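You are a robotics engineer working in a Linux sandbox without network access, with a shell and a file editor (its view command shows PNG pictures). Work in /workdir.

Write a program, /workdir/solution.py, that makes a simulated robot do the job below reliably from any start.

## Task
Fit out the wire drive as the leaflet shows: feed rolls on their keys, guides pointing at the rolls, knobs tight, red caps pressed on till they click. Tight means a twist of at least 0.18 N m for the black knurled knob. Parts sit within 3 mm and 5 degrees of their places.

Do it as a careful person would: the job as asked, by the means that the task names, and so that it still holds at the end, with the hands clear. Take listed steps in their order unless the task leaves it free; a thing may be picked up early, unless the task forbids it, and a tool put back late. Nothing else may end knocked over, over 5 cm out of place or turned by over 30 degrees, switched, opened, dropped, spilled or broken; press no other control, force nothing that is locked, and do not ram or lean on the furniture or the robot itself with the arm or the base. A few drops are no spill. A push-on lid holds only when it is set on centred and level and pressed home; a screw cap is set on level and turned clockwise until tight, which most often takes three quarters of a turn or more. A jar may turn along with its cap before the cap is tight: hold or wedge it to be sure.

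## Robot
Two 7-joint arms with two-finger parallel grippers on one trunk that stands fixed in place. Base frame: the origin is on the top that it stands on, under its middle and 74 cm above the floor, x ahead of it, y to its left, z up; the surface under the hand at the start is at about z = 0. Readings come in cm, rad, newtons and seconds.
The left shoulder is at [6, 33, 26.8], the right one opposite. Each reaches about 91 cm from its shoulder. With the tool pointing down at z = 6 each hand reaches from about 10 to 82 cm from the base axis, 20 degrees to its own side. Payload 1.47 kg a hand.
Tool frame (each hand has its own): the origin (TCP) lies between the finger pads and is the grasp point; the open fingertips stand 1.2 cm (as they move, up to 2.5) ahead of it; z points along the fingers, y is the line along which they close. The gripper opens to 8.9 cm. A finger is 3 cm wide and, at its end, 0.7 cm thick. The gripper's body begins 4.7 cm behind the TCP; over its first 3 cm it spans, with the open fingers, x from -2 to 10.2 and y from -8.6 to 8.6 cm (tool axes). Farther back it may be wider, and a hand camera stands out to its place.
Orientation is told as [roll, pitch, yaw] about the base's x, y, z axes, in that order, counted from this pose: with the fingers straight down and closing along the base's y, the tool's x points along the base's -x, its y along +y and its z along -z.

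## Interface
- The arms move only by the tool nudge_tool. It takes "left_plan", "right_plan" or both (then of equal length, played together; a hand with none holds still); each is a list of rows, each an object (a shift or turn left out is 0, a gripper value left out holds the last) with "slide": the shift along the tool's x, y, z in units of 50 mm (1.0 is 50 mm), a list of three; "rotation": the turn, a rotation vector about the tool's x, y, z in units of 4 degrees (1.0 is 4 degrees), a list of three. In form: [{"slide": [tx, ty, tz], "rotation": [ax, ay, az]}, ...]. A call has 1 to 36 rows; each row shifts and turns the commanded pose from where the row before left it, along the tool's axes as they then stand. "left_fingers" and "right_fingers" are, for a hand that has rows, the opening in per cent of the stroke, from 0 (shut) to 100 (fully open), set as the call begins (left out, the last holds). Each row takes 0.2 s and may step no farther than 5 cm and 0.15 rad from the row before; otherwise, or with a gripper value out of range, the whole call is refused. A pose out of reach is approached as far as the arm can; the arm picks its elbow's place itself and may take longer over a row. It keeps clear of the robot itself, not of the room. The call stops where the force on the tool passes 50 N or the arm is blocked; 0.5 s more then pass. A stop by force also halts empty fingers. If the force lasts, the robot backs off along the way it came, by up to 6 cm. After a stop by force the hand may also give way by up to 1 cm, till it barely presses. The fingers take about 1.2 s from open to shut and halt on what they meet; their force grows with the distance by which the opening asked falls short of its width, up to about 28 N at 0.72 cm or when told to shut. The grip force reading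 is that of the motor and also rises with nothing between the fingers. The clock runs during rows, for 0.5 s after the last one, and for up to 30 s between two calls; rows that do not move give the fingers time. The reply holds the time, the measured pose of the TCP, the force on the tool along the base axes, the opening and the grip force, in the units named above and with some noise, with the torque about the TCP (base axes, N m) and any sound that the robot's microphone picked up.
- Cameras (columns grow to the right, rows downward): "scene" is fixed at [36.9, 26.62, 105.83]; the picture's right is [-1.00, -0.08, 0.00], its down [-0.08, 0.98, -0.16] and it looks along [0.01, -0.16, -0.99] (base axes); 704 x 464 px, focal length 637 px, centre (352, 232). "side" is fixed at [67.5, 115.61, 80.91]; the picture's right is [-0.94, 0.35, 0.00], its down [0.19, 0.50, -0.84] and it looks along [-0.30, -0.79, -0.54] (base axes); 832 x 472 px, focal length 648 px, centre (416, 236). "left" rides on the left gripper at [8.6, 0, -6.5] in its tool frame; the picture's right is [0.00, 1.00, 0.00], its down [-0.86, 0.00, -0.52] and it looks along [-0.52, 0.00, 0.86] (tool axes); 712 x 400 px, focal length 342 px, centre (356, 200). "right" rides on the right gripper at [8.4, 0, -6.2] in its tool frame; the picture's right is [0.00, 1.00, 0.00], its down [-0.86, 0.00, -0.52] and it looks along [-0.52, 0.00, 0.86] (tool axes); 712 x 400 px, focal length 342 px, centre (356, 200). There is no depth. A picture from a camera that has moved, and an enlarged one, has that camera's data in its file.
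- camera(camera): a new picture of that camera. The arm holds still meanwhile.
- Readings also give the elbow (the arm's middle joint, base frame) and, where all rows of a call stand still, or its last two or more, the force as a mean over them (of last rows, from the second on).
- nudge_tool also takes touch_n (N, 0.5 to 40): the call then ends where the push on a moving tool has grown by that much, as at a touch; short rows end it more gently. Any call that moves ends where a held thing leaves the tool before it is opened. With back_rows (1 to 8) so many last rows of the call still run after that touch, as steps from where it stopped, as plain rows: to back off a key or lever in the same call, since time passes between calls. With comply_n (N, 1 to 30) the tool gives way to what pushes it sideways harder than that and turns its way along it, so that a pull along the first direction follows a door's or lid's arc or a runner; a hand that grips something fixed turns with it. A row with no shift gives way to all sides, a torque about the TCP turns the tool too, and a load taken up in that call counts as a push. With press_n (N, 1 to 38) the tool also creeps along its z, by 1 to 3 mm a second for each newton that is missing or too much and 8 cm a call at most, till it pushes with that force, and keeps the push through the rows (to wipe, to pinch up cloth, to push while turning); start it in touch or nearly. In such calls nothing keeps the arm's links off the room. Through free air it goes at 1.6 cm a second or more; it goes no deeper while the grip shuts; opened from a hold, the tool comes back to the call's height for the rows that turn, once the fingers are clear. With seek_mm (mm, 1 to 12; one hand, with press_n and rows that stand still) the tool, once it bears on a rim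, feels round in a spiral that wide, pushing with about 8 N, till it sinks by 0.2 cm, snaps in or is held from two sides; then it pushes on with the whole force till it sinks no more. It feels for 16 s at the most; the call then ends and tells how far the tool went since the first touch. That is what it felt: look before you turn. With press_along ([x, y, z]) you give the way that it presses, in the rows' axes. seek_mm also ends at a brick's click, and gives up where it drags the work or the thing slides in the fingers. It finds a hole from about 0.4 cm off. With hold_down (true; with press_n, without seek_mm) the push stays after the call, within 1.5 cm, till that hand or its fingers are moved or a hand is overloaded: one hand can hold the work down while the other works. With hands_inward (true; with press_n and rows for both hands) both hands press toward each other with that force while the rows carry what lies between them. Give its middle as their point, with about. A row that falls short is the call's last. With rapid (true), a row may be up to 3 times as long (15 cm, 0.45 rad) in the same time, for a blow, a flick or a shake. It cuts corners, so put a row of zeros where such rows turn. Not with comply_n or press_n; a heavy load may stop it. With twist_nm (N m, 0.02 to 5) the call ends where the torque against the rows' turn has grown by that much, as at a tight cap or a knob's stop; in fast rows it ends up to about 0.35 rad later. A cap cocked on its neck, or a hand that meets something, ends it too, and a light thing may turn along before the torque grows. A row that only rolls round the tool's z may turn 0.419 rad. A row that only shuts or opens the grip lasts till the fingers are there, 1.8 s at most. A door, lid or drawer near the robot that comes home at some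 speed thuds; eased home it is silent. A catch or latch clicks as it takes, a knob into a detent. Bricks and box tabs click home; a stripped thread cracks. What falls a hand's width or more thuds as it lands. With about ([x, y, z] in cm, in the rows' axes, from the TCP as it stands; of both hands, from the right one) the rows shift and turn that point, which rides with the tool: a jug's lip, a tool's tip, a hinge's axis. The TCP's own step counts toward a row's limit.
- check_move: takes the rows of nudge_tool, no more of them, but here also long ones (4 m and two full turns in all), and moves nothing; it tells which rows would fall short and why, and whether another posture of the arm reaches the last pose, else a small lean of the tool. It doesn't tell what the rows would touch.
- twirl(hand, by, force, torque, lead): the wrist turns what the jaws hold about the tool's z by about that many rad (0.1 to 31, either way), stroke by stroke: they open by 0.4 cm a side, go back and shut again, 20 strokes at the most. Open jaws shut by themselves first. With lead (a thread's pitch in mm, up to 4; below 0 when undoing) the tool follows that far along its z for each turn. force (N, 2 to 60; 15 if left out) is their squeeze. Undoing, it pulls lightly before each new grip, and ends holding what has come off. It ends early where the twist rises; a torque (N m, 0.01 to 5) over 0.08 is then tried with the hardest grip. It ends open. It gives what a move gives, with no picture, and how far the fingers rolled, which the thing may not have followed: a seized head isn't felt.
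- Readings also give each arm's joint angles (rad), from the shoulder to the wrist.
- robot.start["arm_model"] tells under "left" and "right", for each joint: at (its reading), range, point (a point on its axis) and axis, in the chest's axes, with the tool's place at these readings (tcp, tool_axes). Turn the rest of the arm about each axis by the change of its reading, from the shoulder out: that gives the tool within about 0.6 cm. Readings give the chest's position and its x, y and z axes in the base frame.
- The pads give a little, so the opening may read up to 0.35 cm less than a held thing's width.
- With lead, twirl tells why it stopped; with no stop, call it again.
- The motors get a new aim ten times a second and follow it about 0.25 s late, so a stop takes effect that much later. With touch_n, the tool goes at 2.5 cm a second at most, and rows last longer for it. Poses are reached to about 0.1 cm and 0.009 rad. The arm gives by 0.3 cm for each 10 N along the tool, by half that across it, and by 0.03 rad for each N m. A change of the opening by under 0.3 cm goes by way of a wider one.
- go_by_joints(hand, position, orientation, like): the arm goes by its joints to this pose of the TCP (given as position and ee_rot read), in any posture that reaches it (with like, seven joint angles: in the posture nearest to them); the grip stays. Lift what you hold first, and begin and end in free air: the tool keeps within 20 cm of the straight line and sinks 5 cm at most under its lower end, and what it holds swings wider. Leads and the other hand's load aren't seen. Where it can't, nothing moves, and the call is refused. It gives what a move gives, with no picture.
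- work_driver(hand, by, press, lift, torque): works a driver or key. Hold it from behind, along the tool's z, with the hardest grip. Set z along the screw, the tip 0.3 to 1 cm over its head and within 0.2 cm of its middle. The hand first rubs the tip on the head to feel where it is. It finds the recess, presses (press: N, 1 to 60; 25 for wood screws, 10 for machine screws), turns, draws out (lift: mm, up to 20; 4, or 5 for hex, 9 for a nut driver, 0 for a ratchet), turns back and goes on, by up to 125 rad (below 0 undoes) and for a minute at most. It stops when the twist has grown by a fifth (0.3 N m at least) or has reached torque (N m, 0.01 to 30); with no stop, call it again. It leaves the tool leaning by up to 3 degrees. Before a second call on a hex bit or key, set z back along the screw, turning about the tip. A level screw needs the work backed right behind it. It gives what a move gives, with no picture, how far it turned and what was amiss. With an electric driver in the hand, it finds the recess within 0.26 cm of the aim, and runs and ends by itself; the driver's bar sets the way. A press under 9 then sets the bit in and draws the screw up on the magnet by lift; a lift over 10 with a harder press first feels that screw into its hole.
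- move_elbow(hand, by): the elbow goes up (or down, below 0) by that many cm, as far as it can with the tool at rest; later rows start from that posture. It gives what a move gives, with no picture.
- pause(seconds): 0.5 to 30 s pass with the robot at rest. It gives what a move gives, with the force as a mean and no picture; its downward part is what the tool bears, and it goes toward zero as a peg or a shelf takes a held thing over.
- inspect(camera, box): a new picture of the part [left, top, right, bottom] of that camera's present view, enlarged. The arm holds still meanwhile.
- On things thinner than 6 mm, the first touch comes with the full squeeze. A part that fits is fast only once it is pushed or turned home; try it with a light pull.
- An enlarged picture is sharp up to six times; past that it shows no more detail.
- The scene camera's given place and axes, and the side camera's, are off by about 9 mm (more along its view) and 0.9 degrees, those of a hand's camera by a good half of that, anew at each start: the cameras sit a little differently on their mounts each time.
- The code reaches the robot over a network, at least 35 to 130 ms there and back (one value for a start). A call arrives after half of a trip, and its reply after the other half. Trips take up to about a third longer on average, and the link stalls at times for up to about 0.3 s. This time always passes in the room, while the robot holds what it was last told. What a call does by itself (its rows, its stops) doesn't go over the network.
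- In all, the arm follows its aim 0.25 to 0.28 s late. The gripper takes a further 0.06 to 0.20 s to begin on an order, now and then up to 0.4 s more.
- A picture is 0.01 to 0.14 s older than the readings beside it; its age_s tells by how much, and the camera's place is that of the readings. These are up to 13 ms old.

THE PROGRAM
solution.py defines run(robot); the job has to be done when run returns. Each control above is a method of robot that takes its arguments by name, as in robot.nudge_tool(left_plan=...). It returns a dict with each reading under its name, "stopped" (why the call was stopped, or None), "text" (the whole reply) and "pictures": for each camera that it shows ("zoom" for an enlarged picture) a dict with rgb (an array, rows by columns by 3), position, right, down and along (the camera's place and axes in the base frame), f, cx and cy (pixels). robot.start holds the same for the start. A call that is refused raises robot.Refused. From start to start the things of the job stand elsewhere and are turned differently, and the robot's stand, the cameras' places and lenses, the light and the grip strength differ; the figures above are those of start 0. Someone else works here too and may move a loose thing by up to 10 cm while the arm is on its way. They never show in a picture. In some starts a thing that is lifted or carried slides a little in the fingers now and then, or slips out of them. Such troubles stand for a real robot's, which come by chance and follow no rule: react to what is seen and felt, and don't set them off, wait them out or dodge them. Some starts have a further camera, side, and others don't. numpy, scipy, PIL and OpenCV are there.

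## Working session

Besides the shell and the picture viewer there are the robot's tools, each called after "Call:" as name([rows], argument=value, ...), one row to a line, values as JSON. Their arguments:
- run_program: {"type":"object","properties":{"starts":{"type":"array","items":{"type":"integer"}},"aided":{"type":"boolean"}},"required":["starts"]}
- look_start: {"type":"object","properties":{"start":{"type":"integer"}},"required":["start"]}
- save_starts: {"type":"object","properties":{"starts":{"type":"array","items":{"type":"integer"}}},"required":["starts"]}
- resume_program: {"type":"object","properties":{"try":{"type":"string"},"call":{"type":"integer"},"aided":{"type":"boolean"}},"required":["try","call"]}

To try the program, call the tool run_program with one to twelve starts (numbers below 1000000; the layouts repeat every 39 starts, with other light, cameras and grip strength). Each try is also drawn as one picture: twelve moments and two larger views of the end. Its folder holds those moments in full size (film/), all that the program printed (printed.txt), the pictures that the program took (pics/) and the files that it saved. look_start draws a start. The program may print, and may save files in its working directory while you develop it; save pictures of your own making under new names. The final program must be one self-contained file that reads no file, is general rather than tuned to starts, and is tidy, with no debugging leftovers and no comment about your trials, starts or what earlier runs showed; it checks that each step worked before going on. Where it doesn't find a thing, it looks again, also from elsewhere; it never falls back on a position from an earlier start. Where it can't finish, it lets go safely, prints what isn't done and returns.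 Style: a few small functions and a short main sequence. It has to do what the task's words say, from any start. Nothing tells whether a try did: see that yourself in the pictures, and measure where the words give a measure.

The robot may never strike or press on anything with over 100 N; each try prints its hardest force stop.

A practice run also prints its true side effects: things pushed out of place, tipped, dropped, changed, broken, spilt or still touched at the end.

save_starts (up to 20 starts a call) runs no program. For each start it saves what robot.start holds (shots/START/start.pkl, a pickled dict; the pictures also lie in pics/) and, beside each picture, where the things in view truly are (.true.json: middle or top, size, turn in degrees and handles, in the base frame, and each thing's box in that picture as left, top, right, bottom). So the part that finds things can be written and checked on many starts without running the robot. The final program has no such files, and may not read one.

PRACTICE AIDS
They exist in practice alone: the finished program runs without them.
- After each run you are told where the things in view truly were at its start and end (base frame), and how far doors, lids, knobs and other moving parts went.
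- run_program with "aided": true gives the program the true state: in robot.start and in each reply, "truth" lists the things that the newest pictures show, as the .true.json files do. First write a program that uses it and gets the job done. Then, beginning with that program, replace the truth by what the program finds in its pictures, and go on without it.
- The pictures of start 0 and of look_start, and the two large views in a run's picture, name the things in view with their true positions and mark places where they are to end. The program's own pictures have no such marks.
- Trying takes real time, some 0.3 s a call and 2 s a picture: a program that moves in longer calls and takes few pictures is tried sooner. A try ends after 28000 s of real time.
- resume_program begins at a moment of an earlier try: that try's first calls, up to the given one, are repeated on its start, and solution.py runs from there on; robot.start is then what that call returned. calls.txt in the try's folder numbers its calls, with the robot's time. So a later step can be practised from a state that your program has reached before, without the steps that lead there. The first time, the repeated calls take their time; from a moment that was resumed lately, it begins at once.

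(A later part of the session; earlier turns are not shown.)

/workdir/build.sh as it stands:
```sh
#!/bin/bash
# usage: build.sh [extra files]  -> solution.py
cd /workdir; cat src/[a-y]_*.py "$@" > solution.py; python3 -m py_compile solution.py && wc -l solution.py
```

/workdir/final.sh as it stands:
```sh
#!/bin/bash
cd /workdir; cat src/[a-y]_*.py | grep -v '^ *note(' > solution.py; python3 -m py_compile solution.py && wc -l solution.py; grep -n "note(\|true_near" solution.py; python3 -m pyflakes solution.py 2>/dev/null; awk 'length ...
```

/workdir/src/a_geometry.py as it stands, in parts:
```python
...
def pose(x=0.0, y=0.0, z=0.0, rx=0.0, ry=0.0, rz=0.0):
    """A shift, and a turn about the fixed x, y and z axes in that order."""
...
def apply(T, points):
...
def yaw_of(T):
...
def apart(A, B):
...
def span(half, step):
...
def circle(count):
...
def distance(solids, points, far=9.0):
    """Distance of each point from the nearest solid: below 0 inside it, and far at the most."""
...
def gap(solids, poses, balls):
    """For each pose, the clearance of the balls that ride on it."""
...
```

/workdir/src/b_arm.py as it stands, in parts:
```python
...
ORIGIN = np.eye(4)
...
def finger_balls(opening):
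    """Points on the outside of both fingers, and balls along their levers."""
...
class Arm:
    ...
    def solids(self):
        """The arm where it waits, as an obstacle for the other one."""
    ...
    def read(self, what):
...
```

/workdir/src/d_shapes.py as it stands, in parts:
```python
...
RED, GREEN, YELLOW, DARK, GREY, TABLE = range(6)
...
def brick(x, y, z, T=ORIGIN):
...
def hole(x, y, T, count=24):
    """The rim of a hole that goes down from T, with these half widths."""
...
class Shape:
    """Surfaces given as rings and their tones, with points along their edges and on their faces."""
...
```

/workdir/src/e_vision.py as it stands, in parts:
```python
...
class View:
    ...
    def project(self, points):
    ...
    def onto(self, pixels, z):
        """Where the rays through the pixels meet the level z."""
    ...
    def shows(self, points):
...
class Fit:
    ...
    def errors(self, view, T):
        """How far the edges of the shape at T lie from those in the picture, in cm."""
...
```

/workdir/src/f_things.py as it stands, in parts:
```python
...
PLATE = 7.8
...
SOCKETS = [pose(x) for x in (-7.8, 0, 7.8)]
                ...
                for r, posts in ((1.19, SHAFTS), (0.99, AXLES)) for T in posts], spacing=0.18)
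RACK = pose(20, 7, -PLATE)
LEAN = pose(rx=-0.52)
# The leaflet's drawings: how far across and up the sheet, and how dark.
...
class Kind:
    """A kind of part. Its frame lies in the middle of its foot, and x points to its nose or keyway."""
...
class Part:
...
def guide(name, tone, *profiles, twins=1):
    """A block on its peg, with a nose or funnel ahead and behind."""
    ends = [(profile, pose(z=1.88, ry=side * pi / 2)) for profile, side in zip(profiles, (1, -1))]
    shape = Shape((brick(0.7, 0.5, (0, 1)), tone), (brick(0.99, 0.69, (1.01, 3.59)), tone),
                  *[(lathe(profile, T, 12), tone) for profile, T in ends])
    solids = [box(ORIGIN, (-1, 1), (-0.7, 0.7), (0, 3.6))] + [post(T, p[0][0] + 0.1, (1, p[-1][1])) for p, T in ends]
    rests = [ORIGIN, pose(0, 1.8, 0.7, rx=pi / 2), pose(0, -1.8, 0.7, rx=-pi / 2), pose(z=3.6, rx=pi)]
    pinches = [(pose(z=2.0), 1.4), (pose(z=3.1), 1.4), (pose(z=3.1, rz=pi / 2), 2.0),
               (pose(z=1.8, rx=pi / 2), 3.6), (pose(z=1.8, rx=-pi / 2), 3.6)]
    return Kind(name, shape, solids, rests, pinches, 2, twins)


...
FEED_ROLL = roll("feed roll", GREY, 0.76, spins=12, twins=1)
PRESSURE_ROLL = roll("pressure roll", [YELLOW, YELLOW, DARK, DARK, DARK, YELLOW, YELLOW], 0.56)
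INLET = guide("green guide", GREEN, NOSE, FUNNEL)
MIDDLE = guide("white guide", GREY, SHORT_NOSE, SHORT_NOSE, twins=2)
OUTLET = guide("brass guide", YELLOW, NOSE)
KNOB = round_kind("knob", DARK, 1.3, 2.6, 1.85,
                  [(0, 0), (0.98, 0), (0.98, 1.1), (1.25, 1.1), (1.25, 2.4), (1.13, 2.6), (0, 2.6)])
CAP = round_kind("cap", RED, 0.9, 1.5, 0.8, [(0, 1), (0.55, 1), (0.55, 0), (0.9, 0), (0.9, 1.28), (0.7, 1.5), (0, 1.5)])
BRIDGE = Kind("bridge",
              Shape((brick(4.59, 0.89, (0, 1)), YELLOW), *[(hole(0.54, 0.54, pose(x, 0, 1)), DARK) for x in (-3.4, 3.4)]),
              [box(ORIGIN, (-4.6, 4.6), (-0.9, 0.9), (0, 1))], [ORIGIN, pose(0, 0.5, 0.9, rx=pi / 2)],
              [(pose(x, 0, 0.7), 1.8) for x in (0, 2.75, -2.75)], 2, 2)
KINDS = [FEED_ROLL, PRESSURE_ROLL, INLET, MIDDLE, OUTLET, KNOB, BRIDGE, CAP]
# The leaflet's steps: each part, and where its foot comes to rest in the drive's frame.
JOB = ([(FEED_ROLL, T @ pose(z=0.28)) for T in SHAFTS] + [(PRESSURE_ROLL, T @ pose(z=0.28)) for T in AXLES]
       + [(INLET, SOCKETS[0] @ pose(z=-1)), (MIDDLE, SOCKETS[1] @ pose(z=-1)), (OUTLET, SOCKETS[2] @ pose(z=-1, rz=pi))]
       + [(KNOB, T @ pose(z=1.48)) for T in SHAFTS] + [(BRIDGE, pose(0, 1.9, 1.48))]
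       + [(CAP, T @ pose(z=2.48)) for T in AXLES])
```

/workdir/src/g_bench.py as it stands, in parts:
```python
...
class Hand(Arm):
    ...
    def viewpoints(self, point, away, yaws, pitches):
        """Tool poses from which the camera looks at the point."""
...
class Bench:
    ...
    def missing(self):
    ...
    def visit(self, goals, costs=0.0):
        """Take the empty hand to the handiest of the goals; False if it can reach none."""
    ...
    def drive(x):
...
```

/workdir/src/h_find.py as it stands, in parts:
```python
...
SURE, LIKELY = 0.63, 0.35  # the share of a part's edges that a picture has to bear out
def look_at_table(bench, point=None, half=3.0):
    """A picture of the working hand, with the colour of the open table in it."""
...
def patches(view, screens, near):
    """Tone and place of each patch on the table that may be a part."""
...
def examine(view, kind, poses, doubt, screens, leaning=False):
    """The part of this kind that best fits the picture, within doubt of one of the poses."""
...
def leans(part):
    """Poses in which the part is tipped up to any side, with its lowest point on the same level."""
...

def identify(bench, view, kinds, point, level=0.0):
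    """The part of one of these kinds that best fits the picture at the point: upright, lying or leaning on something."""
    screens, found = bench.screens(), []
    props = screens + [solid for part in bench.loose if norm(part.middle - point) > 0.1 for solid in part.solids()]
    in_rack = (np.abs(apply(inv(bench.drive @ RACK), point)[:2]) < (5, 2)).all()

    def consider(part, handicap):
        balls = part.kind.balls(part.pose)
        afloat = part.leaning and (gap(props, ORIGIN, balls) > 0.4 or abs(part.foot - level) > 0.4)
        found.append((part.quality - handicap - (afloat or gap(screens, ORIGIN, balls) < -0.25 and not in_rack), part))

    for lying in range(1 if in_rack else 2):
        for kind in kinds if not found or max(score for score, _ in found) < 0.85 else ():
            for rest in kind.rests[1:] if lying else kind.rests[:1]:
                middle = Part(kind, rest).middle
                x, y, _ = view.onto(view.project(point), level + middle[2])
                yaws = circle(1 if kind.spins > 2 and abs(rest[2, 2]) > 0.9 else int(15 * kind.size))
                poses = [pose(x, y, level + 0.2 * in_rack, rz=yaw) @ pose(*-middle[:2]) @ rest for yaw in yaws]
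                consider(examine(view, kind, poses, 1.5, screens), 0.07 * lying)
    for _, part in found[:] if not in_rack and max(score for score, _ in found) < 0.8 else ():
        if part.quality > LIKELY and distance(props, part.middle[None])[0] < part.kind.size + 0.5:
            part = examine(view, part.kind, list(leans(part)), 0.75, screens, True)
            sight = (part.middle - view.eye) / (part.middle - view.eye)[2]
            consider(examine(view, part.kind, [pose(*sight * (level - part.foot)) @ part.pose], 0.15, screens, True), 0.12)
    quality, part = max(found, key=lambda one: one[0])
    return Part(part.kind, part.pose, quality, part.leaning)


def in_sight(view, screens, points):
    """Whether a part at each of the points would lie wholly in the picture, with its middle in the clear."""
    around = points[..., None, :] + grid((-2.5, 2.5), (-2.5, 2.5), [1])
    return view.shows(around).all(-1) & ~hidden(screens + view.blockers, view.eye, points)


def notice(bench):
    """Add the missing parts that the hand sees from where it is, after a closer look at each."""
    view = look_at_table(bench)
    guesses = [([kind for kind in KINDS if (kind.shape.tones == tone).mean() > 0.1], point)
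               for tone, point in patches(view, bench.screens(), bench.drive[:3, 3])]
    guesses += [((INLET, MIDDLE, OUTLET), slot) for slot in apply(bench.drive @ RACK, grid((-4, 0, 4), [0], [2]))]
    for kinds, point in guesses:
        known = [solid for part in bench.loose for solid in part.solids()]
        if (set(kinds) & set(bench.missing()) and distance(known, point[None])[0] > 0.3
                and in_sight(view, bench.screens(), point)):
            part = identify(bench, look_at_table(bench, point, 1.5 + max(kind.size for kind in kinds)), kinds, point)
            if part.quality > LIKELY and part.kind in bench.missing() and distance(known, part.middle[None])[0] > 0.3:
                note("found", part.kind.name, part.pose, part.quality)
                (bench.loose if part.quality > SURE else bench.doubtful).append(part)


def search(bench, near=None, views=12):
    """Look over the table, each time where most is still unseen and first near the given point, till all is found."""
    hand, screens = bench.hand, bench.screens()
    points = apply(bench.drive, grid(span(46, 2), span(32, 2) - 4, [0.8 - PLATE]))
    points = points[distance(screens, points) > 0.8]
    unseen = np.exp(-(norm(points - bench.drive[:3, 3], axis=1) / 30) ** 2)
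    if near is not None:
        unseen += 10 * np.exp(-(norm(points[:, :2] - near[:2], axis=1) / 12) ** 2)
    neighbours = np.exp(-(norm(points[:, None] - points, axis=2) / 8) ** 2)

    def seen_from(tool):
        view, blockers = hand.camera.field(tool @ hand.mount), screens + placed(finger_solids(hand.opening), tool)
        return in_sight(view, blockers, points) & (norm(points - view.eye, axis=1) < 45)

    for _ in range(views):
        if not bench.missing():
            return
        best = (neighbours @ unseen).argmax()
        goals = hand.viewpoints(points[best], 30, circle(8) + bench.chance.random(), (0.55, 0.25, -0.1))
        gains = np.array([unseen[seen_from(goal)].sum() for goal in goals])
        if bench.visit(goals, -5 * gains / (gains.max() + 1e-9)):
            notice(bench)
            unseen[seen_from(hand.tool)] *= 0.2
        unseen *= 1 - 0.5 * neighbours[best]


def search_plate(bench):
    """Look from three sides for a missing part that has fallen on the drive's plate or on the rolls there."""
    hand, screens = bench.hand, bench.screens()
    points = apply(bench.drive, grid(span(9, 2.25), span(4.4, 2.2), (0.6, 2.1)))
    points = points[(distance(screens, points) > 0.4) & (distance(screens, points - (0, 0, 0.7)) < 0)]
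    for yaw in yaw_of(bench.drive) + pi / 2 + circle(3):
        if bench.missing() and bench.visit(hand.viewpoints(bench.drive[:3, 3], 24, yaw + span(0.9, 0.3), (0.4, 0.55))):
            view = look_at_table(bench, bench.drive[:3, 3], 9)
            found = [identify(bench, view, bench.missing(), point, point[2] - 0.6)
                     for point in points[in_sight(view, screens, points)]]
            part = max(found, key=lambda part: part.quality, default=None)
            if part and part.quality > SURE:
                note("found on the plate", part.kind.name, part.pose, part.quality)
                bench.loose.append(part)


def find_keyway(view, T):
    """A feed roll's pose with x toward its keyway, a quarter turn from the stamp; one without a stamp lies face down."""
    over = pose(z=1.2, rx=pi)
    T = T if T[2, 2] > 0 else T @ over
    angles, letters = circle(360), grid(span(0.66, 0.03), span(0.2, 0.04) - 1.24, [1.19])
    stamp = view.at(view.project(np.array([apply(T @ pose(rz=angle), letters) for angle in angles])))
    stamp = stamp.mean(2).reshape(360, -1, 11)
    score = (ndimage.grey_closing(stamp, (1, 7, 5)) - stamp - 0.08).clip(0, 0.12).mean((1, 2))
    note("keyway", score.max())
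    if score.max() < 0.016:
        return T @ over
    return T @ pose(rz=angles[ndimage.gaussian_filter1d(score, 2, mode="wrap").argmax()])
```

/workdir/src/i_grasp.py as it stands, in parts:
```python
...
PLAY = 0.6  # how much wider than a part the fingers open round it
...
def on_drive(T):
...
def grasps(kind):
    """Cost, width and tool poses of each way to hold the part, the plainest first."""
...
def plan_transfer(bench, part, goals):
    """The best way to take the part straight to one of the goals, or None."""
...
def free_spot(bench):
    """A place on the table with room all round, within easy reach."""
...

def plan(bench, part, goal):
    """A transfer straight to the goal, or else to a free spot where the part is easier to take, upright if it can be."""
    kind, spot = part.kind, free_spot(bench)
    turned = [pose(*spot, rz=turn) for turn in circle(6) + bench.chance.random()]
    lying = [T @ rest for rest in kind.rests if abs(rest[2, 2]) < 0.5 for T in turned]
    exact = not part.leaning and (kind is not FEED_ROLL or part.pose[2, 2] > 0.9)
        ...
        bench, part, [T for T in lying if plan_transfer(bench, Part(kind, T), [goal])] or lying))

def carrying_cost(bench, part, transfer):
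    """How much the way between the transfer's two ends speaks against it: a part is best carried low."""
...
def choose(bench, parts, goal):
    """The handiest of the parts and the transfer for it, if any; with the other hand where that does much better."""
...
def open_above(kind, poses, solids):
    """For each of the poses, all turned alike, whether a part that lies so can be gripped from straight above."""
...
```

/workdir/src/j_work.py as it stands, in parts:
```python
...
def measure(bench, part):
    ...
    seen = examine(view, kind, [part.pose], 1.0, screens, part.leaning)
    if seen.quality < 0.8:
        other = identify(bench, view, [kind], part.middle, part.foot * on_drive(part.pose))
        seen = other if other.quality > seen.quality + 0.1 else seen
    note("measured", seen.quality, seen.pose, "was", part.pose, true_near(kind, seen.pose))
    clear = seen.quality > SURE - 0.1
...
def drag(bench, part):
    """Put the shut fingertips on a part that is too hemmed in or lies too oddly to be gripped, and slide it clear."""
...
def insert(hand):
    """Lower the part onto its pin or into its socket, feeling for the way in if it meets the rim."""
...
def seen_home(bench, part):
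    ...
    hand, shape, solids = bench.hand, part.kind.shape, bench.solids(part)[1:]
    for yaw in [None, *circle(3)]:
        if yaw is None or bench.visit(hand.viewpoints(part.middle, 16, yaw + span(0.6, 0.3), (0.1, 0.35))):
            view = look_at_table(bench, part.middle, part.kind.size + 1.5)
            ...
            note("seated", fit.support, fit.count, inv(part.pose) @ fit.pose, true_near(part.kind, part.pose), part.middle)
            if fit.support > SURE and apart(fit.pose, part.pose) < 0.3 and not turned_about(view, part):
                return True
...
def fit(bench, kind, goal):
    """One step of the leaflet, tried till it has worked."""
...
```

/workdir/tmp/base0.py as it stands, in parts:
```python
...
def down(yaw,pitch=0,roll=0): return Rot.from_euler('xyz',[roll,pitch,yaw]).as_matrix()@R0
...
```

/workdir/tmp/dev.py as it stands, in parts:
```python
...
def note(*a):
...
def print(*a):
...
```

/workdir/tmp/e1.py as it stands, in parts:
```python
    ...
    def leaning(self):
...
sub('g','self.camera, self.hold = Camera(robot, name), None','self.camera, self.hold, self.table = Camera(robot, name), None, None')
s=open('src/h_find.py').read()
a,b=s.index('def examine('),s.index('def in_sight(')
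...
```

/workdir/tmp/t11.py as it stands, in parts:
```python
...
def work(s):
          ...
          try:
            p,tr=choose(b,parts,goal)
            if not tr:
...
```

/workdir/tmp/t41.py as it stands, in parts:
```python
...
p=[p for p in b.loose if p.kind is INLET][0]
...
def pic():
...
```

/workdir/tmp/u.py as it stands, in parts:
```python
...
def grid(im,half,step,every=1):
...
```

```bash
cd /workdir; export OMP_NUM_THREADS=1; cd tmp; python3 - <<'E'
import re
s=open('t41.py').read()
s=s.replace("    pic()\n","    pic(); t=time.time(); tr=choose(b,[p],b.drive@JOB[4][1])[1]; print('choose',tr and tr.cost,time.time()-t,open_above(p.kind,p.pose[None],b.solids(p)))\n")
open('t41.py','w').write(s)
E
python3 t41.py 2
```

```text
choose None 19.633689403533936 [False]
[ 15.486   3.172  -7.1   -90.      0.    167.507] [[3.5, -3.5], [2.6, -1.5]]
(array([ 44.512, -33.439,   3.826, 180.   ,   0.   , -60.   ]), array([ 3.536, -3.536,  0.   ])) 1.051931381225586
choose None 19.292793035507202 [ True]
[ 20.486   3.216  -7.1   -90.      0.    167.507] [[1.3, -4.8], [-0.0, -5.0], [-1.8, -6.8], [3.5, -6.1], [-3.5, -6.1], [6.4, -6.4], [2.6, -1.5], [-1.5, 2.6]]
(array([  48.048,  -36.975,    3.826, -180.   ,    0.   , -150.   ]), array([ 1.294, -4.83 ,  0.   ])) 1.019646406173706
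choose 16.694163722481058 12.268110036849976 [ True]
[ 24.838   0.755  -7.1   -90.      0.    167.507] [[2.9, -0.8], [-2.6, -1.5], [2.6, -1.5], [2.1, -2.1], [-2.1, -2.1], [-2.9, -0.8], [9.0, 0.0], [-0.8, 2.9], [1.5, -2.6], [-1.5, -2.6], [-3.0, 0.0], [0.0, 3.0], [-1.5, 2.6], [2.9, 0.8], [0.8, -2.9], [-0.8, -2.9], [-0.0, -3.0], [0.8, 2.9], [-2.9, 0.8], [-2.1, 2.1], [2.6, 1.5], [1.5, 2.6], [2.1, 2.1], [-2.6, 1.5]]
(array([  49.342,  -41.804,    3.826, -180.   ,    0.   , -150.   ]), array([ 2.898, -0.776,  0.   ])) 0.8219456672668457
```

View /workdir/tmp/o.png

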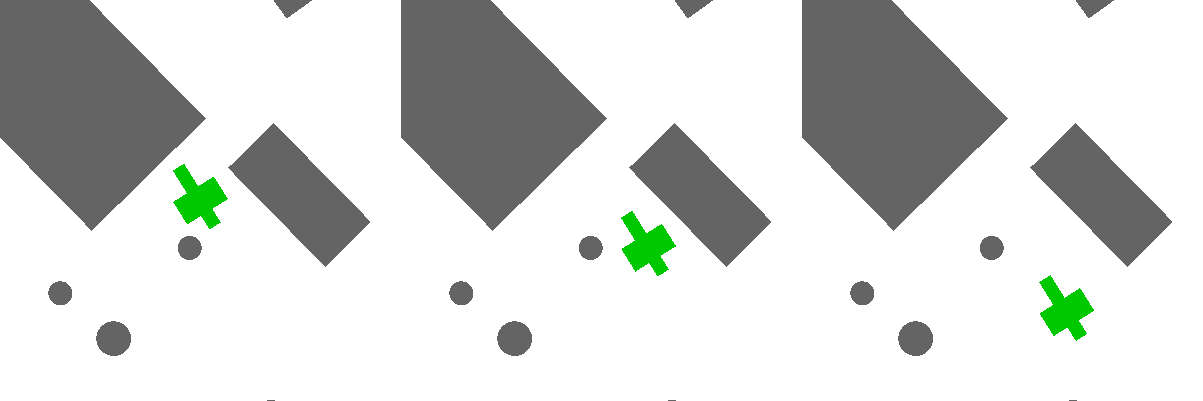

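```bash
cd /workdir; export OMP_NUM_THREADS=1; python3 - <<'E'
import sys,re; sys.path.insert(0,'tmp'); from sub import sub
sub('i','''        ways.append((0.8 * rank + 4 * abs(tilt) + 1.5 * abs(aside), width,
                     np.array([pose(rz=spin) for spin in circle(kind.spins)]) @ tool))
''','''        if gap(kind.solids[1:], tool, finger_balls(width + PLAY)) > 0.08:
            ways.append((0.8 * rank + 4 * abs(tilt) + 1.5 * abs(aside), width,
                         np.array([pose(rz=spin) for spin in circle(kind.spins)]) @ tool))
''')
sub('i','def grasps(kind):','@cache\ndef grasps(kind):')
sub('a','from functools import cached_property','from functools import cache, cached_property')
E
python3 --version; cd tmp; time timeout 560 python3 t11.py 2 28 9 29 33 18
```

```text
Python 3.13.15
28 43s 4 3 2 2 [drag]11>10t60/30 4 3 4w 4w 4 3 3
2 94s 7t30 5w 3 F2 [drag]18>[drag]16t60/30>2 5 2 1 1 4 3 2
9 84s F1 F1^60 F2 F6t14w^49 [drag]F11>11w>13t60/30W 5 3 2 4w 3 3 2
29 58s 3 6w 2 F1^59 12>13t60/30W 5 3 4w 4w^33 4 2 7w^33
33 37s 3 3 2 2 13>11t60/30 4 3 11t60>1 14t60>2 4 3 5t14
18 36s 2 6w 2 [drag]2 2 4 3 4w 5w^33 11t60 2 5
real	3m8.328s
user	5m45.819s
sys	0m0.505s
```

```bash
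cd /workdir; export OMP_NUM_THREADS=1; cd tmp; sed "s/^            p,tr=choose(b,parts,goal)/            p,tr=choose(b,parts,goal)\n            if kind is INLET: print(six(p.pose),six(inv(b.drive)@p.pose),free_spot(b),tr and (tr.hand.name,tr.width,six(tr.grasp),six(tr.goal)))\n            if kind is MIDDLE: return/" t11.py > t42.py; time python3 t42.py 2
```

```text
[ 46.038 -32.485   0.7   -90.      0.    122.   ] [ 15.486   3.172  -7.1   -90.      0.    167.507] [26.065  0.441 -0.   ] None
[ 48.637 -33.985   0.7   -90.      0.    122.   ] [ 18.377   3.974  -7.1   -90.      0.    167.507] [26.065  0.441 -0.   ] ('right', 2.0, array([ -0.   ,  -2.059,   4.2  , -90.   , -90.   ,   0.   ]), array([  23.79 ,    3.442,    0.7  ,  -90.   ,    0.   , -150.988]))
[  23.79     3.442    0.7    -90.       0.    -150.988] [ -25.735   12.48    -7.1    -90.       0.    -105.481] [ 41.133 -54.848  -0.   ] None
[  23.79     6.442    0.7    -90.       0.    -150.988] [ -27.875   14.583   -7.1    -90.       0.    -105.481] [ 41.133 -54.848  -0.   ] ('right', 2.0, array([  -0.   ,   -1.978,    4.34 , -180.   ,   29.794,  -90.   ]), array([ 41.133, -54.848,  -0.   ,   0.   ,   0.   , -34.482]))
[ 41.133 -54.848  -0.      0.      0.    -34.482] [ 28.    -16.     -7.8    -0.      0.     11.025] [24.663  1.868 -0.   ] ('right', 1.4, array([  0.   ,  -0.   ,   5.156, 180.   ,   0.   ,  -0.   ]), array([ 27.457, -18.098,   6.8  ,   0.   ,   0.   , -45.507]))
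multiprocessing/pool.py:48: UserWarning: Gimbal lock detected. Setting third angle to zero since it is not possible to uniquely determine all angles.
  return list(map(*args))

real	1m49.351s
user	1m44.340s
sys	0m0.578s
```

```bash
cd /workdir; export OMP_NUM_THREADS=1; python3 - <<'E'
import sys,re; sys.path.insert(0,'tmp'); from sub import sub
s=open('src/i_grasp.py').read()
a=s.index('def plan(bench'); b=s.index('def carrying_cost')
s=s[:a]+'''def destinations(bench, part, goal):
    """Where to take the part, best first: to its goal, upright to a free spot, lying there so that it can be stood up."""
    kind, spot = part.kind, free_spot(bench)
    upright = [pose(*spot, rz=turn) for turn in circle(6) + bench.chance.random()]
    lying = [T @ rest for rest in kind.rests[1:3] if abs(rest[2, 2]) < 0.5 for T in upright]
    if not part.leaning and (kind is not FEED_ROLL or part.pose[2, 2] > 0.9):
        yield [goal]
    yield upright
    yield [T for T in lying if plan_transfer(bench, Part(kind, T), upright[::2])]
    yield lying


def plan(bench, part, goal):
    """The transfer that brings the part nearest to being fitted, or None."""
    transfers = (plan_transfer(bench, part, goals) for goals in destinations(bench, part, goal) if goals)
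    return next(filter(None, transfers), None)


'''+s[b:]
open('src/i_grasp.py','w').write(s)

sub('f','''    pinches = [(pose(z=2.0), 1.4)''','''    rests += [pose(1.8, 0, 1, ry=-pi / 2)] * (len(profiles) == 1)
    pinches = [(pose(z=2.0), 1.4)''')
sub('f','''RACK = pose(20, 7, -PLATE)
''','''RACK, RACK_TOP = pose(20, 7, -PLATE), 1.2
SLOTS = [RACK @ pose(x, 0, RACK_TOP, rz=pi / 2) for x in (-4, 0, 4)]
''')
sub('f','''KINDS = [FEED_ROLL, PRESSURE_ROLL, INLET, MIDDLE, OUTLET, KNOB, BRIDGE, CAP]''','''GUIDES = [INLET, MIDDLE, OUTLET]
KINDS = [FEED_ROLL, PRESSURE_ROLL, *GUIDES, KNOB, BRIDGE, CAP]''')
s=open('src/h_find.py').read()
a=s.index('def identify'); b=s.index('def in_sight')
s=s[:a]+'''def resting(view, kind, rest, point, level):
    """Poses in which a part that rests so on the level would show at the point."""
    middle = Part(kind, rest).middle
    x, y, _ = view.onto(view.project(point), level + middle[2])
    yaws = circle(1 if kind.spins > 2 and abs(rest[2, 2]) > 0.9 else int(15 * kind.size))
    return [pose(x, y, level, rz=yaw) @ pose(*-middle[:2]) @ rest for yaw in yaws]


def identify(bench, view, kinds, point, level=0.0):
    """The part of one of these kinds that best fits the picture at the point: in a socket, upright, lying or leaning."""
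    screens, found = bench.screens(), []
    props = screens + [solid for part in bench.loose if norm(part.middle - point) > 0.1 for solid in part.solids()]
    if (np.abs(apply(inv(bench.drive @ RACK), point)[:2]) < (5.2, 2.4)).all():
        level = RACK_TOP

    def consider(part, handicap):
        balls = part.kind.balls(part.pose)
        afloat = part.leaning and (gap(props, ORIGIN, balls) > 0.4 or abs(part.foot - level) > 0.4)
        found.append((part.quality - handicap - (afloat or gap(screens, ORIGIN, balls) < -0.25), part))

    def best():
        return max((score for score, _ in found), default=0)

    for kind, socket in product(kinds, bench.drive @ np.array(SOCKETS + SLOTS) @ pose(z=-1)):
        if kind in GUIDES and norm(socket[:2, 3] - point[:2]) < 2 and best() < 0.85:
            part = examine(view, kind, [socket, socket @ pose(rz=pi)], 0.45, screens)
            found.append((part.quality, part))
    for lying, kind in product((False, True), kinds):
        for rest in () if best() >= 0.85 else kind.rests[1:] if lying else kind.rests[:1]:
            consider(examine(view, kind, resting(view, kind, rest, point, level), 1.5, screens), 0.07 * lying)
    for _, part in found[:] if best() < 0.8 else ():
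        if part.quality > LIKELY and distance(props, part.middle)[()] < part.kind.size + 0.5:
            part = examine(view, part.kind, list(leans(part)), 0.75, screens, True)
            sight = (part.middle - view.eye) / (part.middle - view.eye)[2]
            grounded = pose(*sight * (level - part.foot)) @ part.pose
            consider(examine(view, part.kind, [grounded], 0.15, screens, True), 0.12)
    quality, part = max(found, key=lambda one: one[0])
    return Part(part.kind, part.pose, quality, part.leaning)


'''.replace('[()]','')+s[b:]
s=s.replace('''    guesses += [((INLET, MIDDLE, OUTLET), slot) for slot in apply(bench.drive @ RACK, grid((-4, 0, 4), [0], [2]))]
''','''    guesses += [(GUIDES, apply(bench.drive @ slot, (0, 0, 0.8))) for slot in SLOTS]
''')
s=s.replace('distance(known, point[None])[0]','distance(known, point)').replace('distance(known, part.middle[None])[0]','distance(known, part.middle)')
a=s.index('def search_plate'); b=s.index('def find_keyway')
s=s[:a]+'''def search_top(bench, top):
    """Look from three sides for a missing part that has fallen on the rack or on the drive, whose top is given."""
    hand, screens = bench.hand, bench.screens()
    points = apply(top, grid(span(9, 2.25), span(4.4, 2.2), (0.6, 2.1)))
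    points = points[(distance(screens, points) > 0.4) & (distance(screens, points - (0, 0, 0.7)) < 0)]
    for yaw in yaw_of(top) + pi / 2 + circle(3):
        if bench.missing() and bench.visit(hand.viewpoints(top[:3, 3], 24, yaw + span(0.9, 0.3), (0.4, 0.55))):
            view = look_at_table(bench, top[:3, 3], 9)
            found = [identify(bench, view, bench.missing(), point, point[2] - 0.6)
                     for point in points[in_sight(view, screens, points)]]
            part = max(found, key=lambda part: part.quality, default=None)
            if part and part.quality > SURE and distance(bench.solids(), part.middle) > -0.3:
                note("found on top", part.kind.name, part.pose, part.quality)
                bench.loose.append(part)


'''+s[b:]
open('src/h_find.py','w').write(s)
sub('j','''    search_plate(bench)
''','''    search_top(bench, bench.drive)
    search_top(bench, bench.drive @ RACK @ pose(z=RACK_TOP))
''')
sub('j','part.foot * on_drive(part.pose))','max(part.foot, PLATE) * on_drive(part.pose))')
E
./build.sh tmp/dev.py; cat tmp/drop1.py; cd tmp; time timeout 500 python3 t11.py 2 9 30 29
```

```text
1830 solution.py

def _run(robot):
    bench = Bench(robot); rng = np.random.default_rng(int(abs(robot.start['left_position'][0]) * 100))
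    steps = prepare(bench); skip = [0, 0, 2, 4, 7][rng.integers(5)]
    for n, (kind, goal) in enumerate(steps):
        try:
            if n < skip:
                fit(bench, kind, goal); continue
            found = approach(bench, kind, goal)
            if not found: continue
            take(bench, *found); hand = bench.hand; hold = hand.hold
            if not on_drive(hold.goal):
                put_down(bench); continue
            bench.travel(hold.place)
            p = apply(bench.drive, (rng.uniform(-11, 11), rng.uniform(-6, 6), rng.uniform(6, 9)))
            hand.move(pose(*(p - (hand.tool @ inv(hold.grasp))[:3, 3])) @ hand.tool, touch_n=5)
            hand.grip(hold.width + 1.5); hand.hold = None
            for yaw in rng.uniform(0, 6.3) + np.array([0, 2.5]):
                if bench.visit(hand.viewpoints(bench.drive[:3, 3], 24, yaw + span(0.9, 0.3), (0.3, 0.5))):
                    dropped(bench)
            note("DROPPED", kind.name, apply(inv(bench.drive), p), [(apply(inv(bench.drive), t['centre']).round(1), t['tilt']) for t in STATE['truth'] if NAMES.get(t['name']) is kind])
        except Failed as f:
            note("FAILED", f)
            try: recover(bench, kind) if bench.hand.holding else None
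            except Failed: pass
            bench.hand.hold = None
def dropped(bench): look_at_table(bench, bench.drive[:3, 3], 9)
9 98s F1 F1^60 F2 F6t14w^49 [drag]F11>11w>13t60/30W 5 3 2 4w 3 3 2
2 119s 7t30 5w 3 F2 [drag]18>8>16t60/30>2 5 2 1 1 4 3 2
30 48s 2 2 1 1 4 6 9>10t60/30 2 F2 F5^33 F2 F2
29 46s 3 6w 2 F1^59 12>13t60/30W 5 3 4w 4w^33 4 2 7w^33
real	2m45.989s
user	4m53.326s
sys	0m0.512s
```

```bash
cd /workdir; export OMP_NUM_THREADS=1; python3 - <<'E'
import sys,re; sys.path.insert(0,'tmp'); from sub import sub
sub('h','''    for kind, socket in product(kinds, bench.drive @ np.array(SOCKETS + SLOTS) @ pose(z=-1)):
        if kind in GUIDES and norm(socket[:2, 3] - point[:2]) < 2 and best() < 0.85:
            part = examine(view, kind, [socket, socket @ pose(rz=pi)], 0.45, screens)
            found.append((part.quality, part))
    for lying, kind in product((False, True), kinds):
        for rest in () if best() >= 0.85 else kind.rests[1:] if lying else kind.rests[:1]:
            consider(examine(view, kind, resting(view, kind, rest, point, level), 1.5, screens), 0.07 * lying)
''','''    for kind, socket in product(kinds, bench.drive @ np.array(SOCKETS + SLOTS)):
        if kind in GUIDES and norm(socket[:2, 3] - point[:2]) < 2:
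            part = examine(view, kind, [socket @ pose(z=-1, rz=turn) for turn in (0, pi)], 0.6, screens)
            found.append((part.quality, part))
    for lying in (False, True) if level is not None else ():
        for kind in kinds if best() < 0.85 else ():
            for rest in kind.rests[1:] if lying else kind.rests[:1]:
                consider(examine(view, kind, resting(view, kind, rest, point, level), 1.5, screens), 0.07 * lying)
''')
s=open('src/h_find.py').read()
a=s.index('def identify'); b=s.index('def in_sight')
s=s[:a]+'''def in_socket(bench, view, kinds, point):
    """How each of the guides among the kinds fits the picture in a socket at the point, if there is one."""
    return [examine(view, kind, [socket @ pose(z=-1, rz=turn) for turn in (0, pi)], 0.6, bench.screens())
            for kind, socket in product(kinds, bench.drive @ np.array(SOCKETS + SLOTS))
            if kind in GUIDES and norm(socket[:2, 3] - point[:2]) < 2]


def best_of(parts):
    return max(parts, key=lambda part: part.quality)


def identify(bench, view, kinds, point, level=0.0):
    """The part of one of these kinds that best fits the picture at the point: upright, lying or leaning."""
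    screens, found = bench.screens(), [(part.quality, part) for part in in_socket(bench, view, kinds, point)]
    props = screens + [solid for part in bench.loose if norm(part.middle - point) > 0.1 for solid in part.solids()]
    if (np.abs(apply(inv(bench.drive @ RACK), point)[:2]) < (5, 2)).all():
        level = RACK_TOP

    def consider(part, handicap):
        balls = part.kind.balls(part.pose)
        afloat = part.leaning and (gap(props, ORIGIN, balls) > 0.4 or abs(part.foot - level) > 0.4)
        found.append((part.quality - handicap - (afloat or gap(screens, ORIGIN, balls) < -0.25), part))

    for lying in (False, True):
        for kind in kinds if all(score < 0.85 for score, _ in found) else ():
            for rest in kind.rests[1:] if lying else kind.rests[:1]:
                consider(examine(view, kind, resting(view, kind, rest, point, level), 1.5, screens), 0.07 * lying)
    for _, part in found[:] if all(score < 0.8 for score, _ in found) else ():
        if part.quality > LIKELY and distance(props, part.middle) < part.kind.size + 0.5:
            part = examine(view, part.kind, list(leans(part)), 0.75, screens, True)
            sight = (part.middle - view.eye) / (part.middle - view.eye)[2]
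            grounded = pose(*sight * (level - part.foot)) @ part.pose
            consider(examine(view, part.kind, [grounded], 0.15, screens, True), 0.12)
    quality, part = max(found, key=lambda one: one[0])
    return Part(part.kind, part.pose, quality, part.leaning)


'''+s[b:]
a=s.index('def notice'); b=s.index('def search(')
s=s[:a]+'''def notice(bench):
    """Add the missing parts that the hand sees from where it is, after a closer look at each."""
    view = look_at_table(bench)
    guesses = [([kind for kind in KINDS if (kind.shape.tones == tone).mean() > 0.1], point)
               for tone, point in patches(view, bench.screens(), bench.drive[:3, 3])]
    for kinds, point in guesses + [(GUIDES, apply(bench.drive @ slot, (0, 0, 0.8))) for slot in SLOTS]:
        known = [solid for part in bench.loose for solid in part.solids()]
        if set(kinds) & set(bench.missing()) and distance(known, point) > 0.3 and in_sight(view, bench.screens(), point):
            close = look_at_table(bench, point, 1.5 + max(kind.size for kind in kinds))
            part = (best_of(in_socket(bench, close, kinds, point)) if kinds is GUIDES
                    else identify(bench, close, kinds, point))
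            if part.quality > LIKELY and part.kind in bench.missing() and distance(known, part.middle) > 0.3:
                note("found", part.kind.name, part.pose, part.quality)
                (bench.loose if part.quality > SURE else bench.doubtful).append(part)


'''+s[b:]
s=s.replace('''            part = max(found, key=lambda part: part.quality, default=None)
            if part and part.quality > SURE and distance(bench.solids(), part.middle) > -0.3:
                note("found on top", part.kind.name, part.pose, part.quality)
                bench.loose.append(part)
''','''            if found and best_of(found).quality > SURE:
                note("found on top", best_of(found).kind.name, best_of(found).pose, best_of(found).quality)
                bench.loose.append(best_of(found))
''')
open('src/h_find.py','w').write(s)
sub('j','''    if seen.quality < 0.8:
        other = identify(bench, view, [kind], part.middle, max(part.foot, PLATE) * on_drive(part.pose))
        seen = other if other.quality > seen.quality + 0.1 else seen
''','''    better = seen.quality + (0.03 if kind in GUIDES else 0.1)
    if better < 0.9:
        other = identify(bench, view, [kind], part.middle, max(part.foot, PLATE) * on_drive(part.pose))
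        seen = other if other.quality > better else seen
''')
sub('j','''            if fit.support > SURE and apart(''','''            if fit.support > needed and apart(''')
sub('j','''    for yaw in [None, *circle(3)]:
''','''    needed = 0.78 if part.kind in GUIDES else SURE  # a guide that stands wrongly still shares most of its outline
    for yaw in [None, *circle(3)]:
''')
E
./final.sh; cat src/[a-y]_*.py | grep -v '^ *note(' | awk 'length>120'
```

```text
1757 solution.py
solution.py: 375: 121
solution.py: 542: 121
solution.py: 623: 122
solution.py: 746: 122
solution.py: 980: 121
solution.py: 1145: 121
solution.py: 1194: 121
solution.py: 1310: 122
solution.py: 1416: 121
solution.py: 1466: 121
    """Joint angles to pass on a way to the goal that is clear for the arm and the hand's balls; grown from both ends."""
        red, green, yellow, dark, blue = np.clip([(r - g - 0.3 - 0.4 * np.maximum(g - b, 0)) / 0.2, (g - r - 0.28) / 0.2,
        edges = shape.seen(fit.pose, view.eye, [*blockers, *view.blockers])[0] & view.shows(apply(fit.pose, shape.points))
              Shape((brick(4.59, 0.89, (0, 1)), YELLOW), *[(hole(0.54, 0.54, pose(x, 0, 1)), DARK) for x in (-3.4, 3.4)]),
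        return np.concatenate([fit.errors(view, view.T @ inv(view.T @ pose(*x[:6])) @ drive(x)) for view, fit in sights])
        if set(kinds) & set(bench.missing()) and distance(known, point) > 0.3 and in_sight(view, bench.screens(), point):
    """A feed roll's pose with x toward its keyway, a quarter turn from the stamp; one without a stamp lies face down."""
    """Where to take the part, best first: to its goal, upright to a free spot, lying there so that it can be stood up."""
    """Bring the pose of the part, and those of its neighbours, up to date from just above it; False if it lies oddly."""
    """Bring the open hand over a part of this kind, with a plan that fits what it sees there; None if it had to drag."""
```

```bash
cd /workdir; export OMP_NUM_THREADS=1; python3 - <<'E'
import sys,re; sys.path.insert(0,'tmp'); from sub import sub
sub('c',"Joint angles to pass on a way to the goal that is clear for the arm and the hand's balls; grown from both ends.","Joint angles on a way to the goal that is clear for the arm and the hand's balls, grown from both ends.")
sub('e','''        red, green, yellow, dark, blue = np.clip([(r - g - 0.3 - 0.4 * np.maximum(g - b, 0)) / 0.2, (g - r - 0.28) / 0.2,
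                                                  (g - b - 0.15) / 0.2, (-np.maximum(r, g) - 0.5) / 0.3,
                                                  (b - r - 0.04) / 0.07], 0, 1)
''','''        red, green, yellow, dark, blue = np.clip([(r - g - 0.3 - 0.4 * np.maximum(g - b, 0)) / 0.2,
                                                  (g - r - 0.28) / 0.2, (g - b - 0.15) / 0.2,
                                                  (-np.maximum(r, g) - 0.5) / 0.3, (b - r - 0.04) / 0.07], 0, 1)
''')
sub('e','''        edges = shape.seen(fit.pose, view.eye, [*blockers, *view.blockers])[0] & view.shows(apply(fit.pose, shape.points))
''','''        edges = shape.seen(fit.pose, view.eye, [*blockers, *view.blockers])[0]
        edges &= view.shows(apply(fit.pose, shape.points))
''')
sub('f','''BRIDGE = Kind("bridge",
              Shape((brick(4.59, 0.89, (0, 1)), YELLOW), *[(hole(0.54, 0.54, pose(x, 0, 1)), DARK) for x in (-3.4, 3.4)]),
''','''BRIDGE = Kind("bridge", Shape((brick(4.59, 0.89, (0, 1)), YELLOW),
                              *[(hole(0.54, 0.54, pose(x, 0, 1)), DARK) for x in (-3.4, 3.4)]),
''')
sub('g','''        return np.concatenate([fit.errors(view, view.T @ inv(view.T @ pose(*x[:6])) @ drive(x)) for view, fit in sights])
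''','''        return np.hstack([fit.errors(view, view.T @ inv(view.T @ pose(*x[:6])) @ drive(x)) for view, fit in sights])
''')
sub('h','''    view = look_at_table(bench)
    guesses''','''    view, screens = look_at_table(bench), bench.screens()
    guesses''')
sub('h','patches(view, bench.screens(), bench.drive','patches(view, screens, bench.drive')
sub('h','in_sight(view, bench.screens(), point)','in_sight(view, screens, point)')
sub('h',"a quarter turn from the stamp; one without a stamp lies face down.","a quarter turn from the stamp; with no stamp it lies face down.")
sub('i',"Where to take the part, best first: to its goal, upright to a free spot, lying there so that it can be stood up.","Where to take the part, best first: its goal, then a free spot, upright or lying so that it can be stood up.")
sub('j',"Bring the pose of the part, and those of its neighbours, up to date from just above it; False if it lies oddly.","Bring the poses of the part and its neighbours up to date from just above it; False if it lies oddly.")
sub('j',"Bring the open hand over a part of this kind, with a plan that fits what it sees there; None if it had to drag.","Bring the open hand over a part of this kind, with a plan that fits what it sees; None if it had to drag.")
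E
./final.sh; ./build.sh tmp/dev.py; cp -r src tmp/src_v8
```

```text
1758 solution.py
1837 solution.py
```

Call:
run_program(starts=[36,37,80,38], aided=true)

```text
start 36: the program ran to its end; ended at 949 s after 444 calls; force stops 0; side effects: none; picture: runs/033_start36/film.png
truly, at the start (base frame, cm): silver feed roll middle [9.6, -15.2, 0.6], turned 118.0 degrees; black pressure roll middle [34.9, -5.8, 0.6], turned -110.0 degrees; silver feed roll middle [18.6, -6.4, 0.6], turned 44.0 degrees; black pressure roll middle [36.6, 3.1, 0.6], turned 82.0 degrees; yellow bridge middle [26.2, -7.2, 0.5], turned -87.0 degrees; green inlet guide middle [41.5, -35.0, 1.8], turned -175.0 degrees; white double guide middle [43.6, -43.4, 1.8], turned -30.0 degrees; brass outlet guide middle [39.5, -49.0, 2.0], turned 0.0 degrees; black knurled knob middle [19.3, -27.7, 1.3], turned -166.0 degrees; red axle cap middle [44.1, -29.6, 0.8], turned -117.0 degrees; black knurled knob middle [23.0, -47.9, 1.3], turned -156.0 degrees; red axle cap middle [34.2, -49.6, 0.8], turned -117.0 degrees; leaflet middle [60.8, -16.1, 13.3], turned -90.0 degrees
truly, at the end (base frame, cm): silver feed roll middle [29.6, -28.4, 8.7], turned -119.0 degrees; black pressure roll middle [33.4, -21.6, 8.7], turned 175.0 degrees; silver feed roll middle [29.6, -21.6, 8.7], turned 179.0 degrees; black pressure roll middle [33.4, -28.4, 8.7], turned 1.0 degrees; yellow bridge middle [33.4, -25.0, 9.8], turned 90.0 degrees; green inlet guide middle [31.5, -17.6, 8.6], turned -90.0 degrees; white double guide middle [31.5, -25.0, 8.6], turned 90.0 degrees; brass outlet guide middle [31.5, -31.8, 8.6], turned 90.0 degrees; black knurled knob middle [29.6, -28.4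, 10.6], turned 117.0 degrees; red axle cap middle [33.4, -28.4, 11.1], turned -57.0 degrees; black knurled knob middle [29.6, -21.6, 10.6], turned 29.0 degrees; red axle cap middle [33.4, -21.6, 11.1], turned 33.0 degrees
The drive is fitted out.
cpu 50 pictures 101 calls 442

start 37: the program ran to its end; ended at 970 s after 461 calls; force stops 0; side effects: none; picture: runs/033_start37/film.png
truly, at the start (base frame, cm): silver feed roll middle [37.7, -0.9, 0.6], turned -135.0 degrees; black pressure roll middle [46.4, 2.5, 0.6], turned -174.0 degrees; silver feed roll middle [16.8, 3.9, 0.6], turned -158.0 degrees; black pressure roll middle [43.5, 9.7, 0.6], turned -128.0 degrees; yellow bridge middle [28.1, 12.2, 0.5], turned 172.0 degrees; green inlet guide middle [39.0, -31.3, 1.8], turned -94.0 degrees; white double guide middle [47.1, -39.4, 1.8], turned -172.0 degrees; brass outlet guide middle [35.0, -50.7, 1.8], turned -26.0 degrees; black knurled knob middle [18.3, -38.1, 1.3], turned -65.0 degrees; red axle cap middle [23.9, -34.8, 0.8], turned -167.0 degrees; black knurled knob middle [32.3, -42.5, 1.3], turned 96.0 degrees; red axle cap middle [40.0, -51.8, 0.8], turned 109.0 degrees; leaflet middle [63.4, -19.1, 13.3], turned -90.0 degrees
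truly, at the end (base frame, cm): silver feed roll middle [29.6, -23.4, 8.7], turned -119.0 degrees; black pressure roll middle [33.4, -16.6, 8.7], turned 123.0 degrees; silver feed roll middle [29.6, -16.6, 8.7], turned -180.0 degrees; black pressure roll middle [33.4, -23.4, 8.7], turned -145.0 degrees; yellow bridge middle [33.4, -20.0, 9.8], turned 90.0 degrees; green inlet guide middle [31.5, -12.6, 8.6], turned -89.0 degrees; white double guide middle [31.5, -20.0, 8.6], turned 90.0 degrees; brass outlet guide middle [31.5, -26.8, 8.6], turned 90.0 degrees; black knurled knob middle [29.6, -23.4, 10.6], turned -173.0 degrees; red axle cap middle [33.4, -23.4, 11.1], turned 133.0 degrees; black knurled knob middle [29.6, -16.6, 10.6], turned 92.0 degrees; red axle cap middle [33.4, -16.6, 11.1], turned -146.0 degrees
Trying again: the right arm did not arrive (stopped (right hand): the held thing left the tool; the commanded pose is now the measured one).
Trying again: the fingers did not get the pressure roll.
The drive is fitted out.
cpu 52 pictures 109 calls 461

start 80: the program ran to its end; ended at 1270 s after 546 calls; force stops 0; side effects: none; picture: runs/033_start80/film.png
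truly, at the start (base frame, cm): silver feed roll middle [18.8, -38.7, 0.6], turned -60.0 degrees; black pressure roll middle [24.6, -11.7, 0.6], turned -27.0 degrees; silver feed roll middle [18.0, -20.6, 0.6], turned -161.0 degrees; black pressure roll middle [10.4, -11.8, 0.6], turned -111.0 degrees; yellow bridge middle [16.6, -2.2, 0.5], turned 114.0 degrees; green inlet guide middle [44.3, -33.1, 0.7], turned 122.0 degrees; white double guide middle [60.7, -20.5, 1.8], turned -11.0 degrees; brass outlet guide middle [62.3, -28.1, 1.8], turned -109.0 degrees; black knurled knob middle [38.0, -43.8, 1.3], turned -45.0 degrees; red axle cap middle [34.0, -40.4, 0.8], turned -64.0 degrees; black knurled knob middle [49.8, -49.7, 1.3], turned 69.0 degrees; red axle cap middle [43.7, -37.0, 0.8], turned -132.0 degrees; leaflet middle [46.2, 3.3, 13.3], turned -54.0 degrees
truly, at the end (base frame, cm): silver feed roll middle [33.9, -27.4, 8.7], turned -74.0 degrees; black pressure roll middle [31.8, -19.9, 8.7], turned 48.0 degrees; silver feed roll middle [29.2, -22.6, 8.7], turned -135.0 degrees; black pressure roll middle [36.6, -24.8, 8.7], turned -66.0 degrees; yellow bridge middle [34.2, -22.3, 9.8], turned -45.0 degrees; green inlet guide middle [27.6, -18.5, 8.6], turned -45.0 degrees; white double guide middle [32.8, -23.7, 8.6], turned -45.0 degrees; brass outlet guide middle [37.7, -28.5, 8.6], turned 135.0 degrees; black knurled knob middle [29.1, -22.6, 10.6], turned -37.0 degrees; red axle cap middle [31.8, -19.9, 11.2], turned -109.0 degrees; black knurled knob middle [33.9, -27.4, 10.6], turned 51.0 degrees; red axle cap middle [36.6, -24.8, 11.1], turned -141.0 degrees
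Trying again: the right hand did not arrive (stopped in row 1 (right hand): the held thing left the tool; the commanded pose is now the measured one).
The drive is fitted out.
cpu 162 pictures 110 calls 541

start 38: the program ran to its end; ended at 947 s after 425 calls; force stops 0; side effects: none; picture: runs/033_start38/film.png
truly, at the start (base frame, cm): silver feed roll middle [10.7, -17.7, 0.6], turned -46.0 degrees; black pressure roll middle [43.4, -13.4, 0.6], turned -53.0 degrees; silver feed roll middle [30.7, -0.1, 0.6], turned 21.0 degrees; black pressure roll middle [24.3, -4.9, 0.6], turned -74.0 degrees; yellow bridge middle [17.6, -16.9, 0.5], turned 105.0 degrees; green inlet guide middle [44.3, -34.0, 1.8], turned 103.0 degrees; white double guide middle [38.5, -45.0, 2.0], turned 0.0 degrees; brass outlet guide middle [39.0, -53.5, 1.8], turned 139.0 degrees; black knurled knob middle [19.5, -39.1, 1.3], turned -142.0 degrees; red axle cap middle [27.1, -45.7, 0.8], turned -155.0 degrees; black knurled knob middle [21.3, -49.2, 1.3], turned 173.0 degrees; red axle cap middle [24.3, -56.6, 0.8], turned -116.0 degrees; leaflet middle [62.2, -33.0, 13.3], turned -86.0 degrees
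truly, at the end (base frame, cm): silver feed roll middle [29.6, -28.4, 8.7], turned -119.0 degrees; black pressure roll middle [33.4, -21.6, 8.7], turned -46.0 degrees; silver feed roll middle [29.6, -21.6, 8.7], turned 180.0 degrees; black pressure roll middle [33.4, -28.4, 8.7], turned -105.0 degrees; yellow bridge middle [33.4, -25.0, 9.8], turned -90.0 degrees; green inlet guide middle [31.5, -17.6, 8.6], turned -90.0 degrees; white double guide middle [31.5, -25.0, 8.6], turned 90.0 degrees; brass outlet guide middle [31.5, -31.8, 8.6], turned 90.0 degrees; black knurled knob middle [29.6, -21.6, 10.6], turned -177.0 degrees; red axle cap middle [33.4, -28.4, 11.1], turned -137.0 degrees; black knurled knob middle [29.6, -28.4, 10.6], turned 48.0 degrees; red axle cap middle [33.4, -21.6, 11.1], turned 24.0 degrees
The drive is fitted out.
cpu 45 pictures 92 calls 423
```

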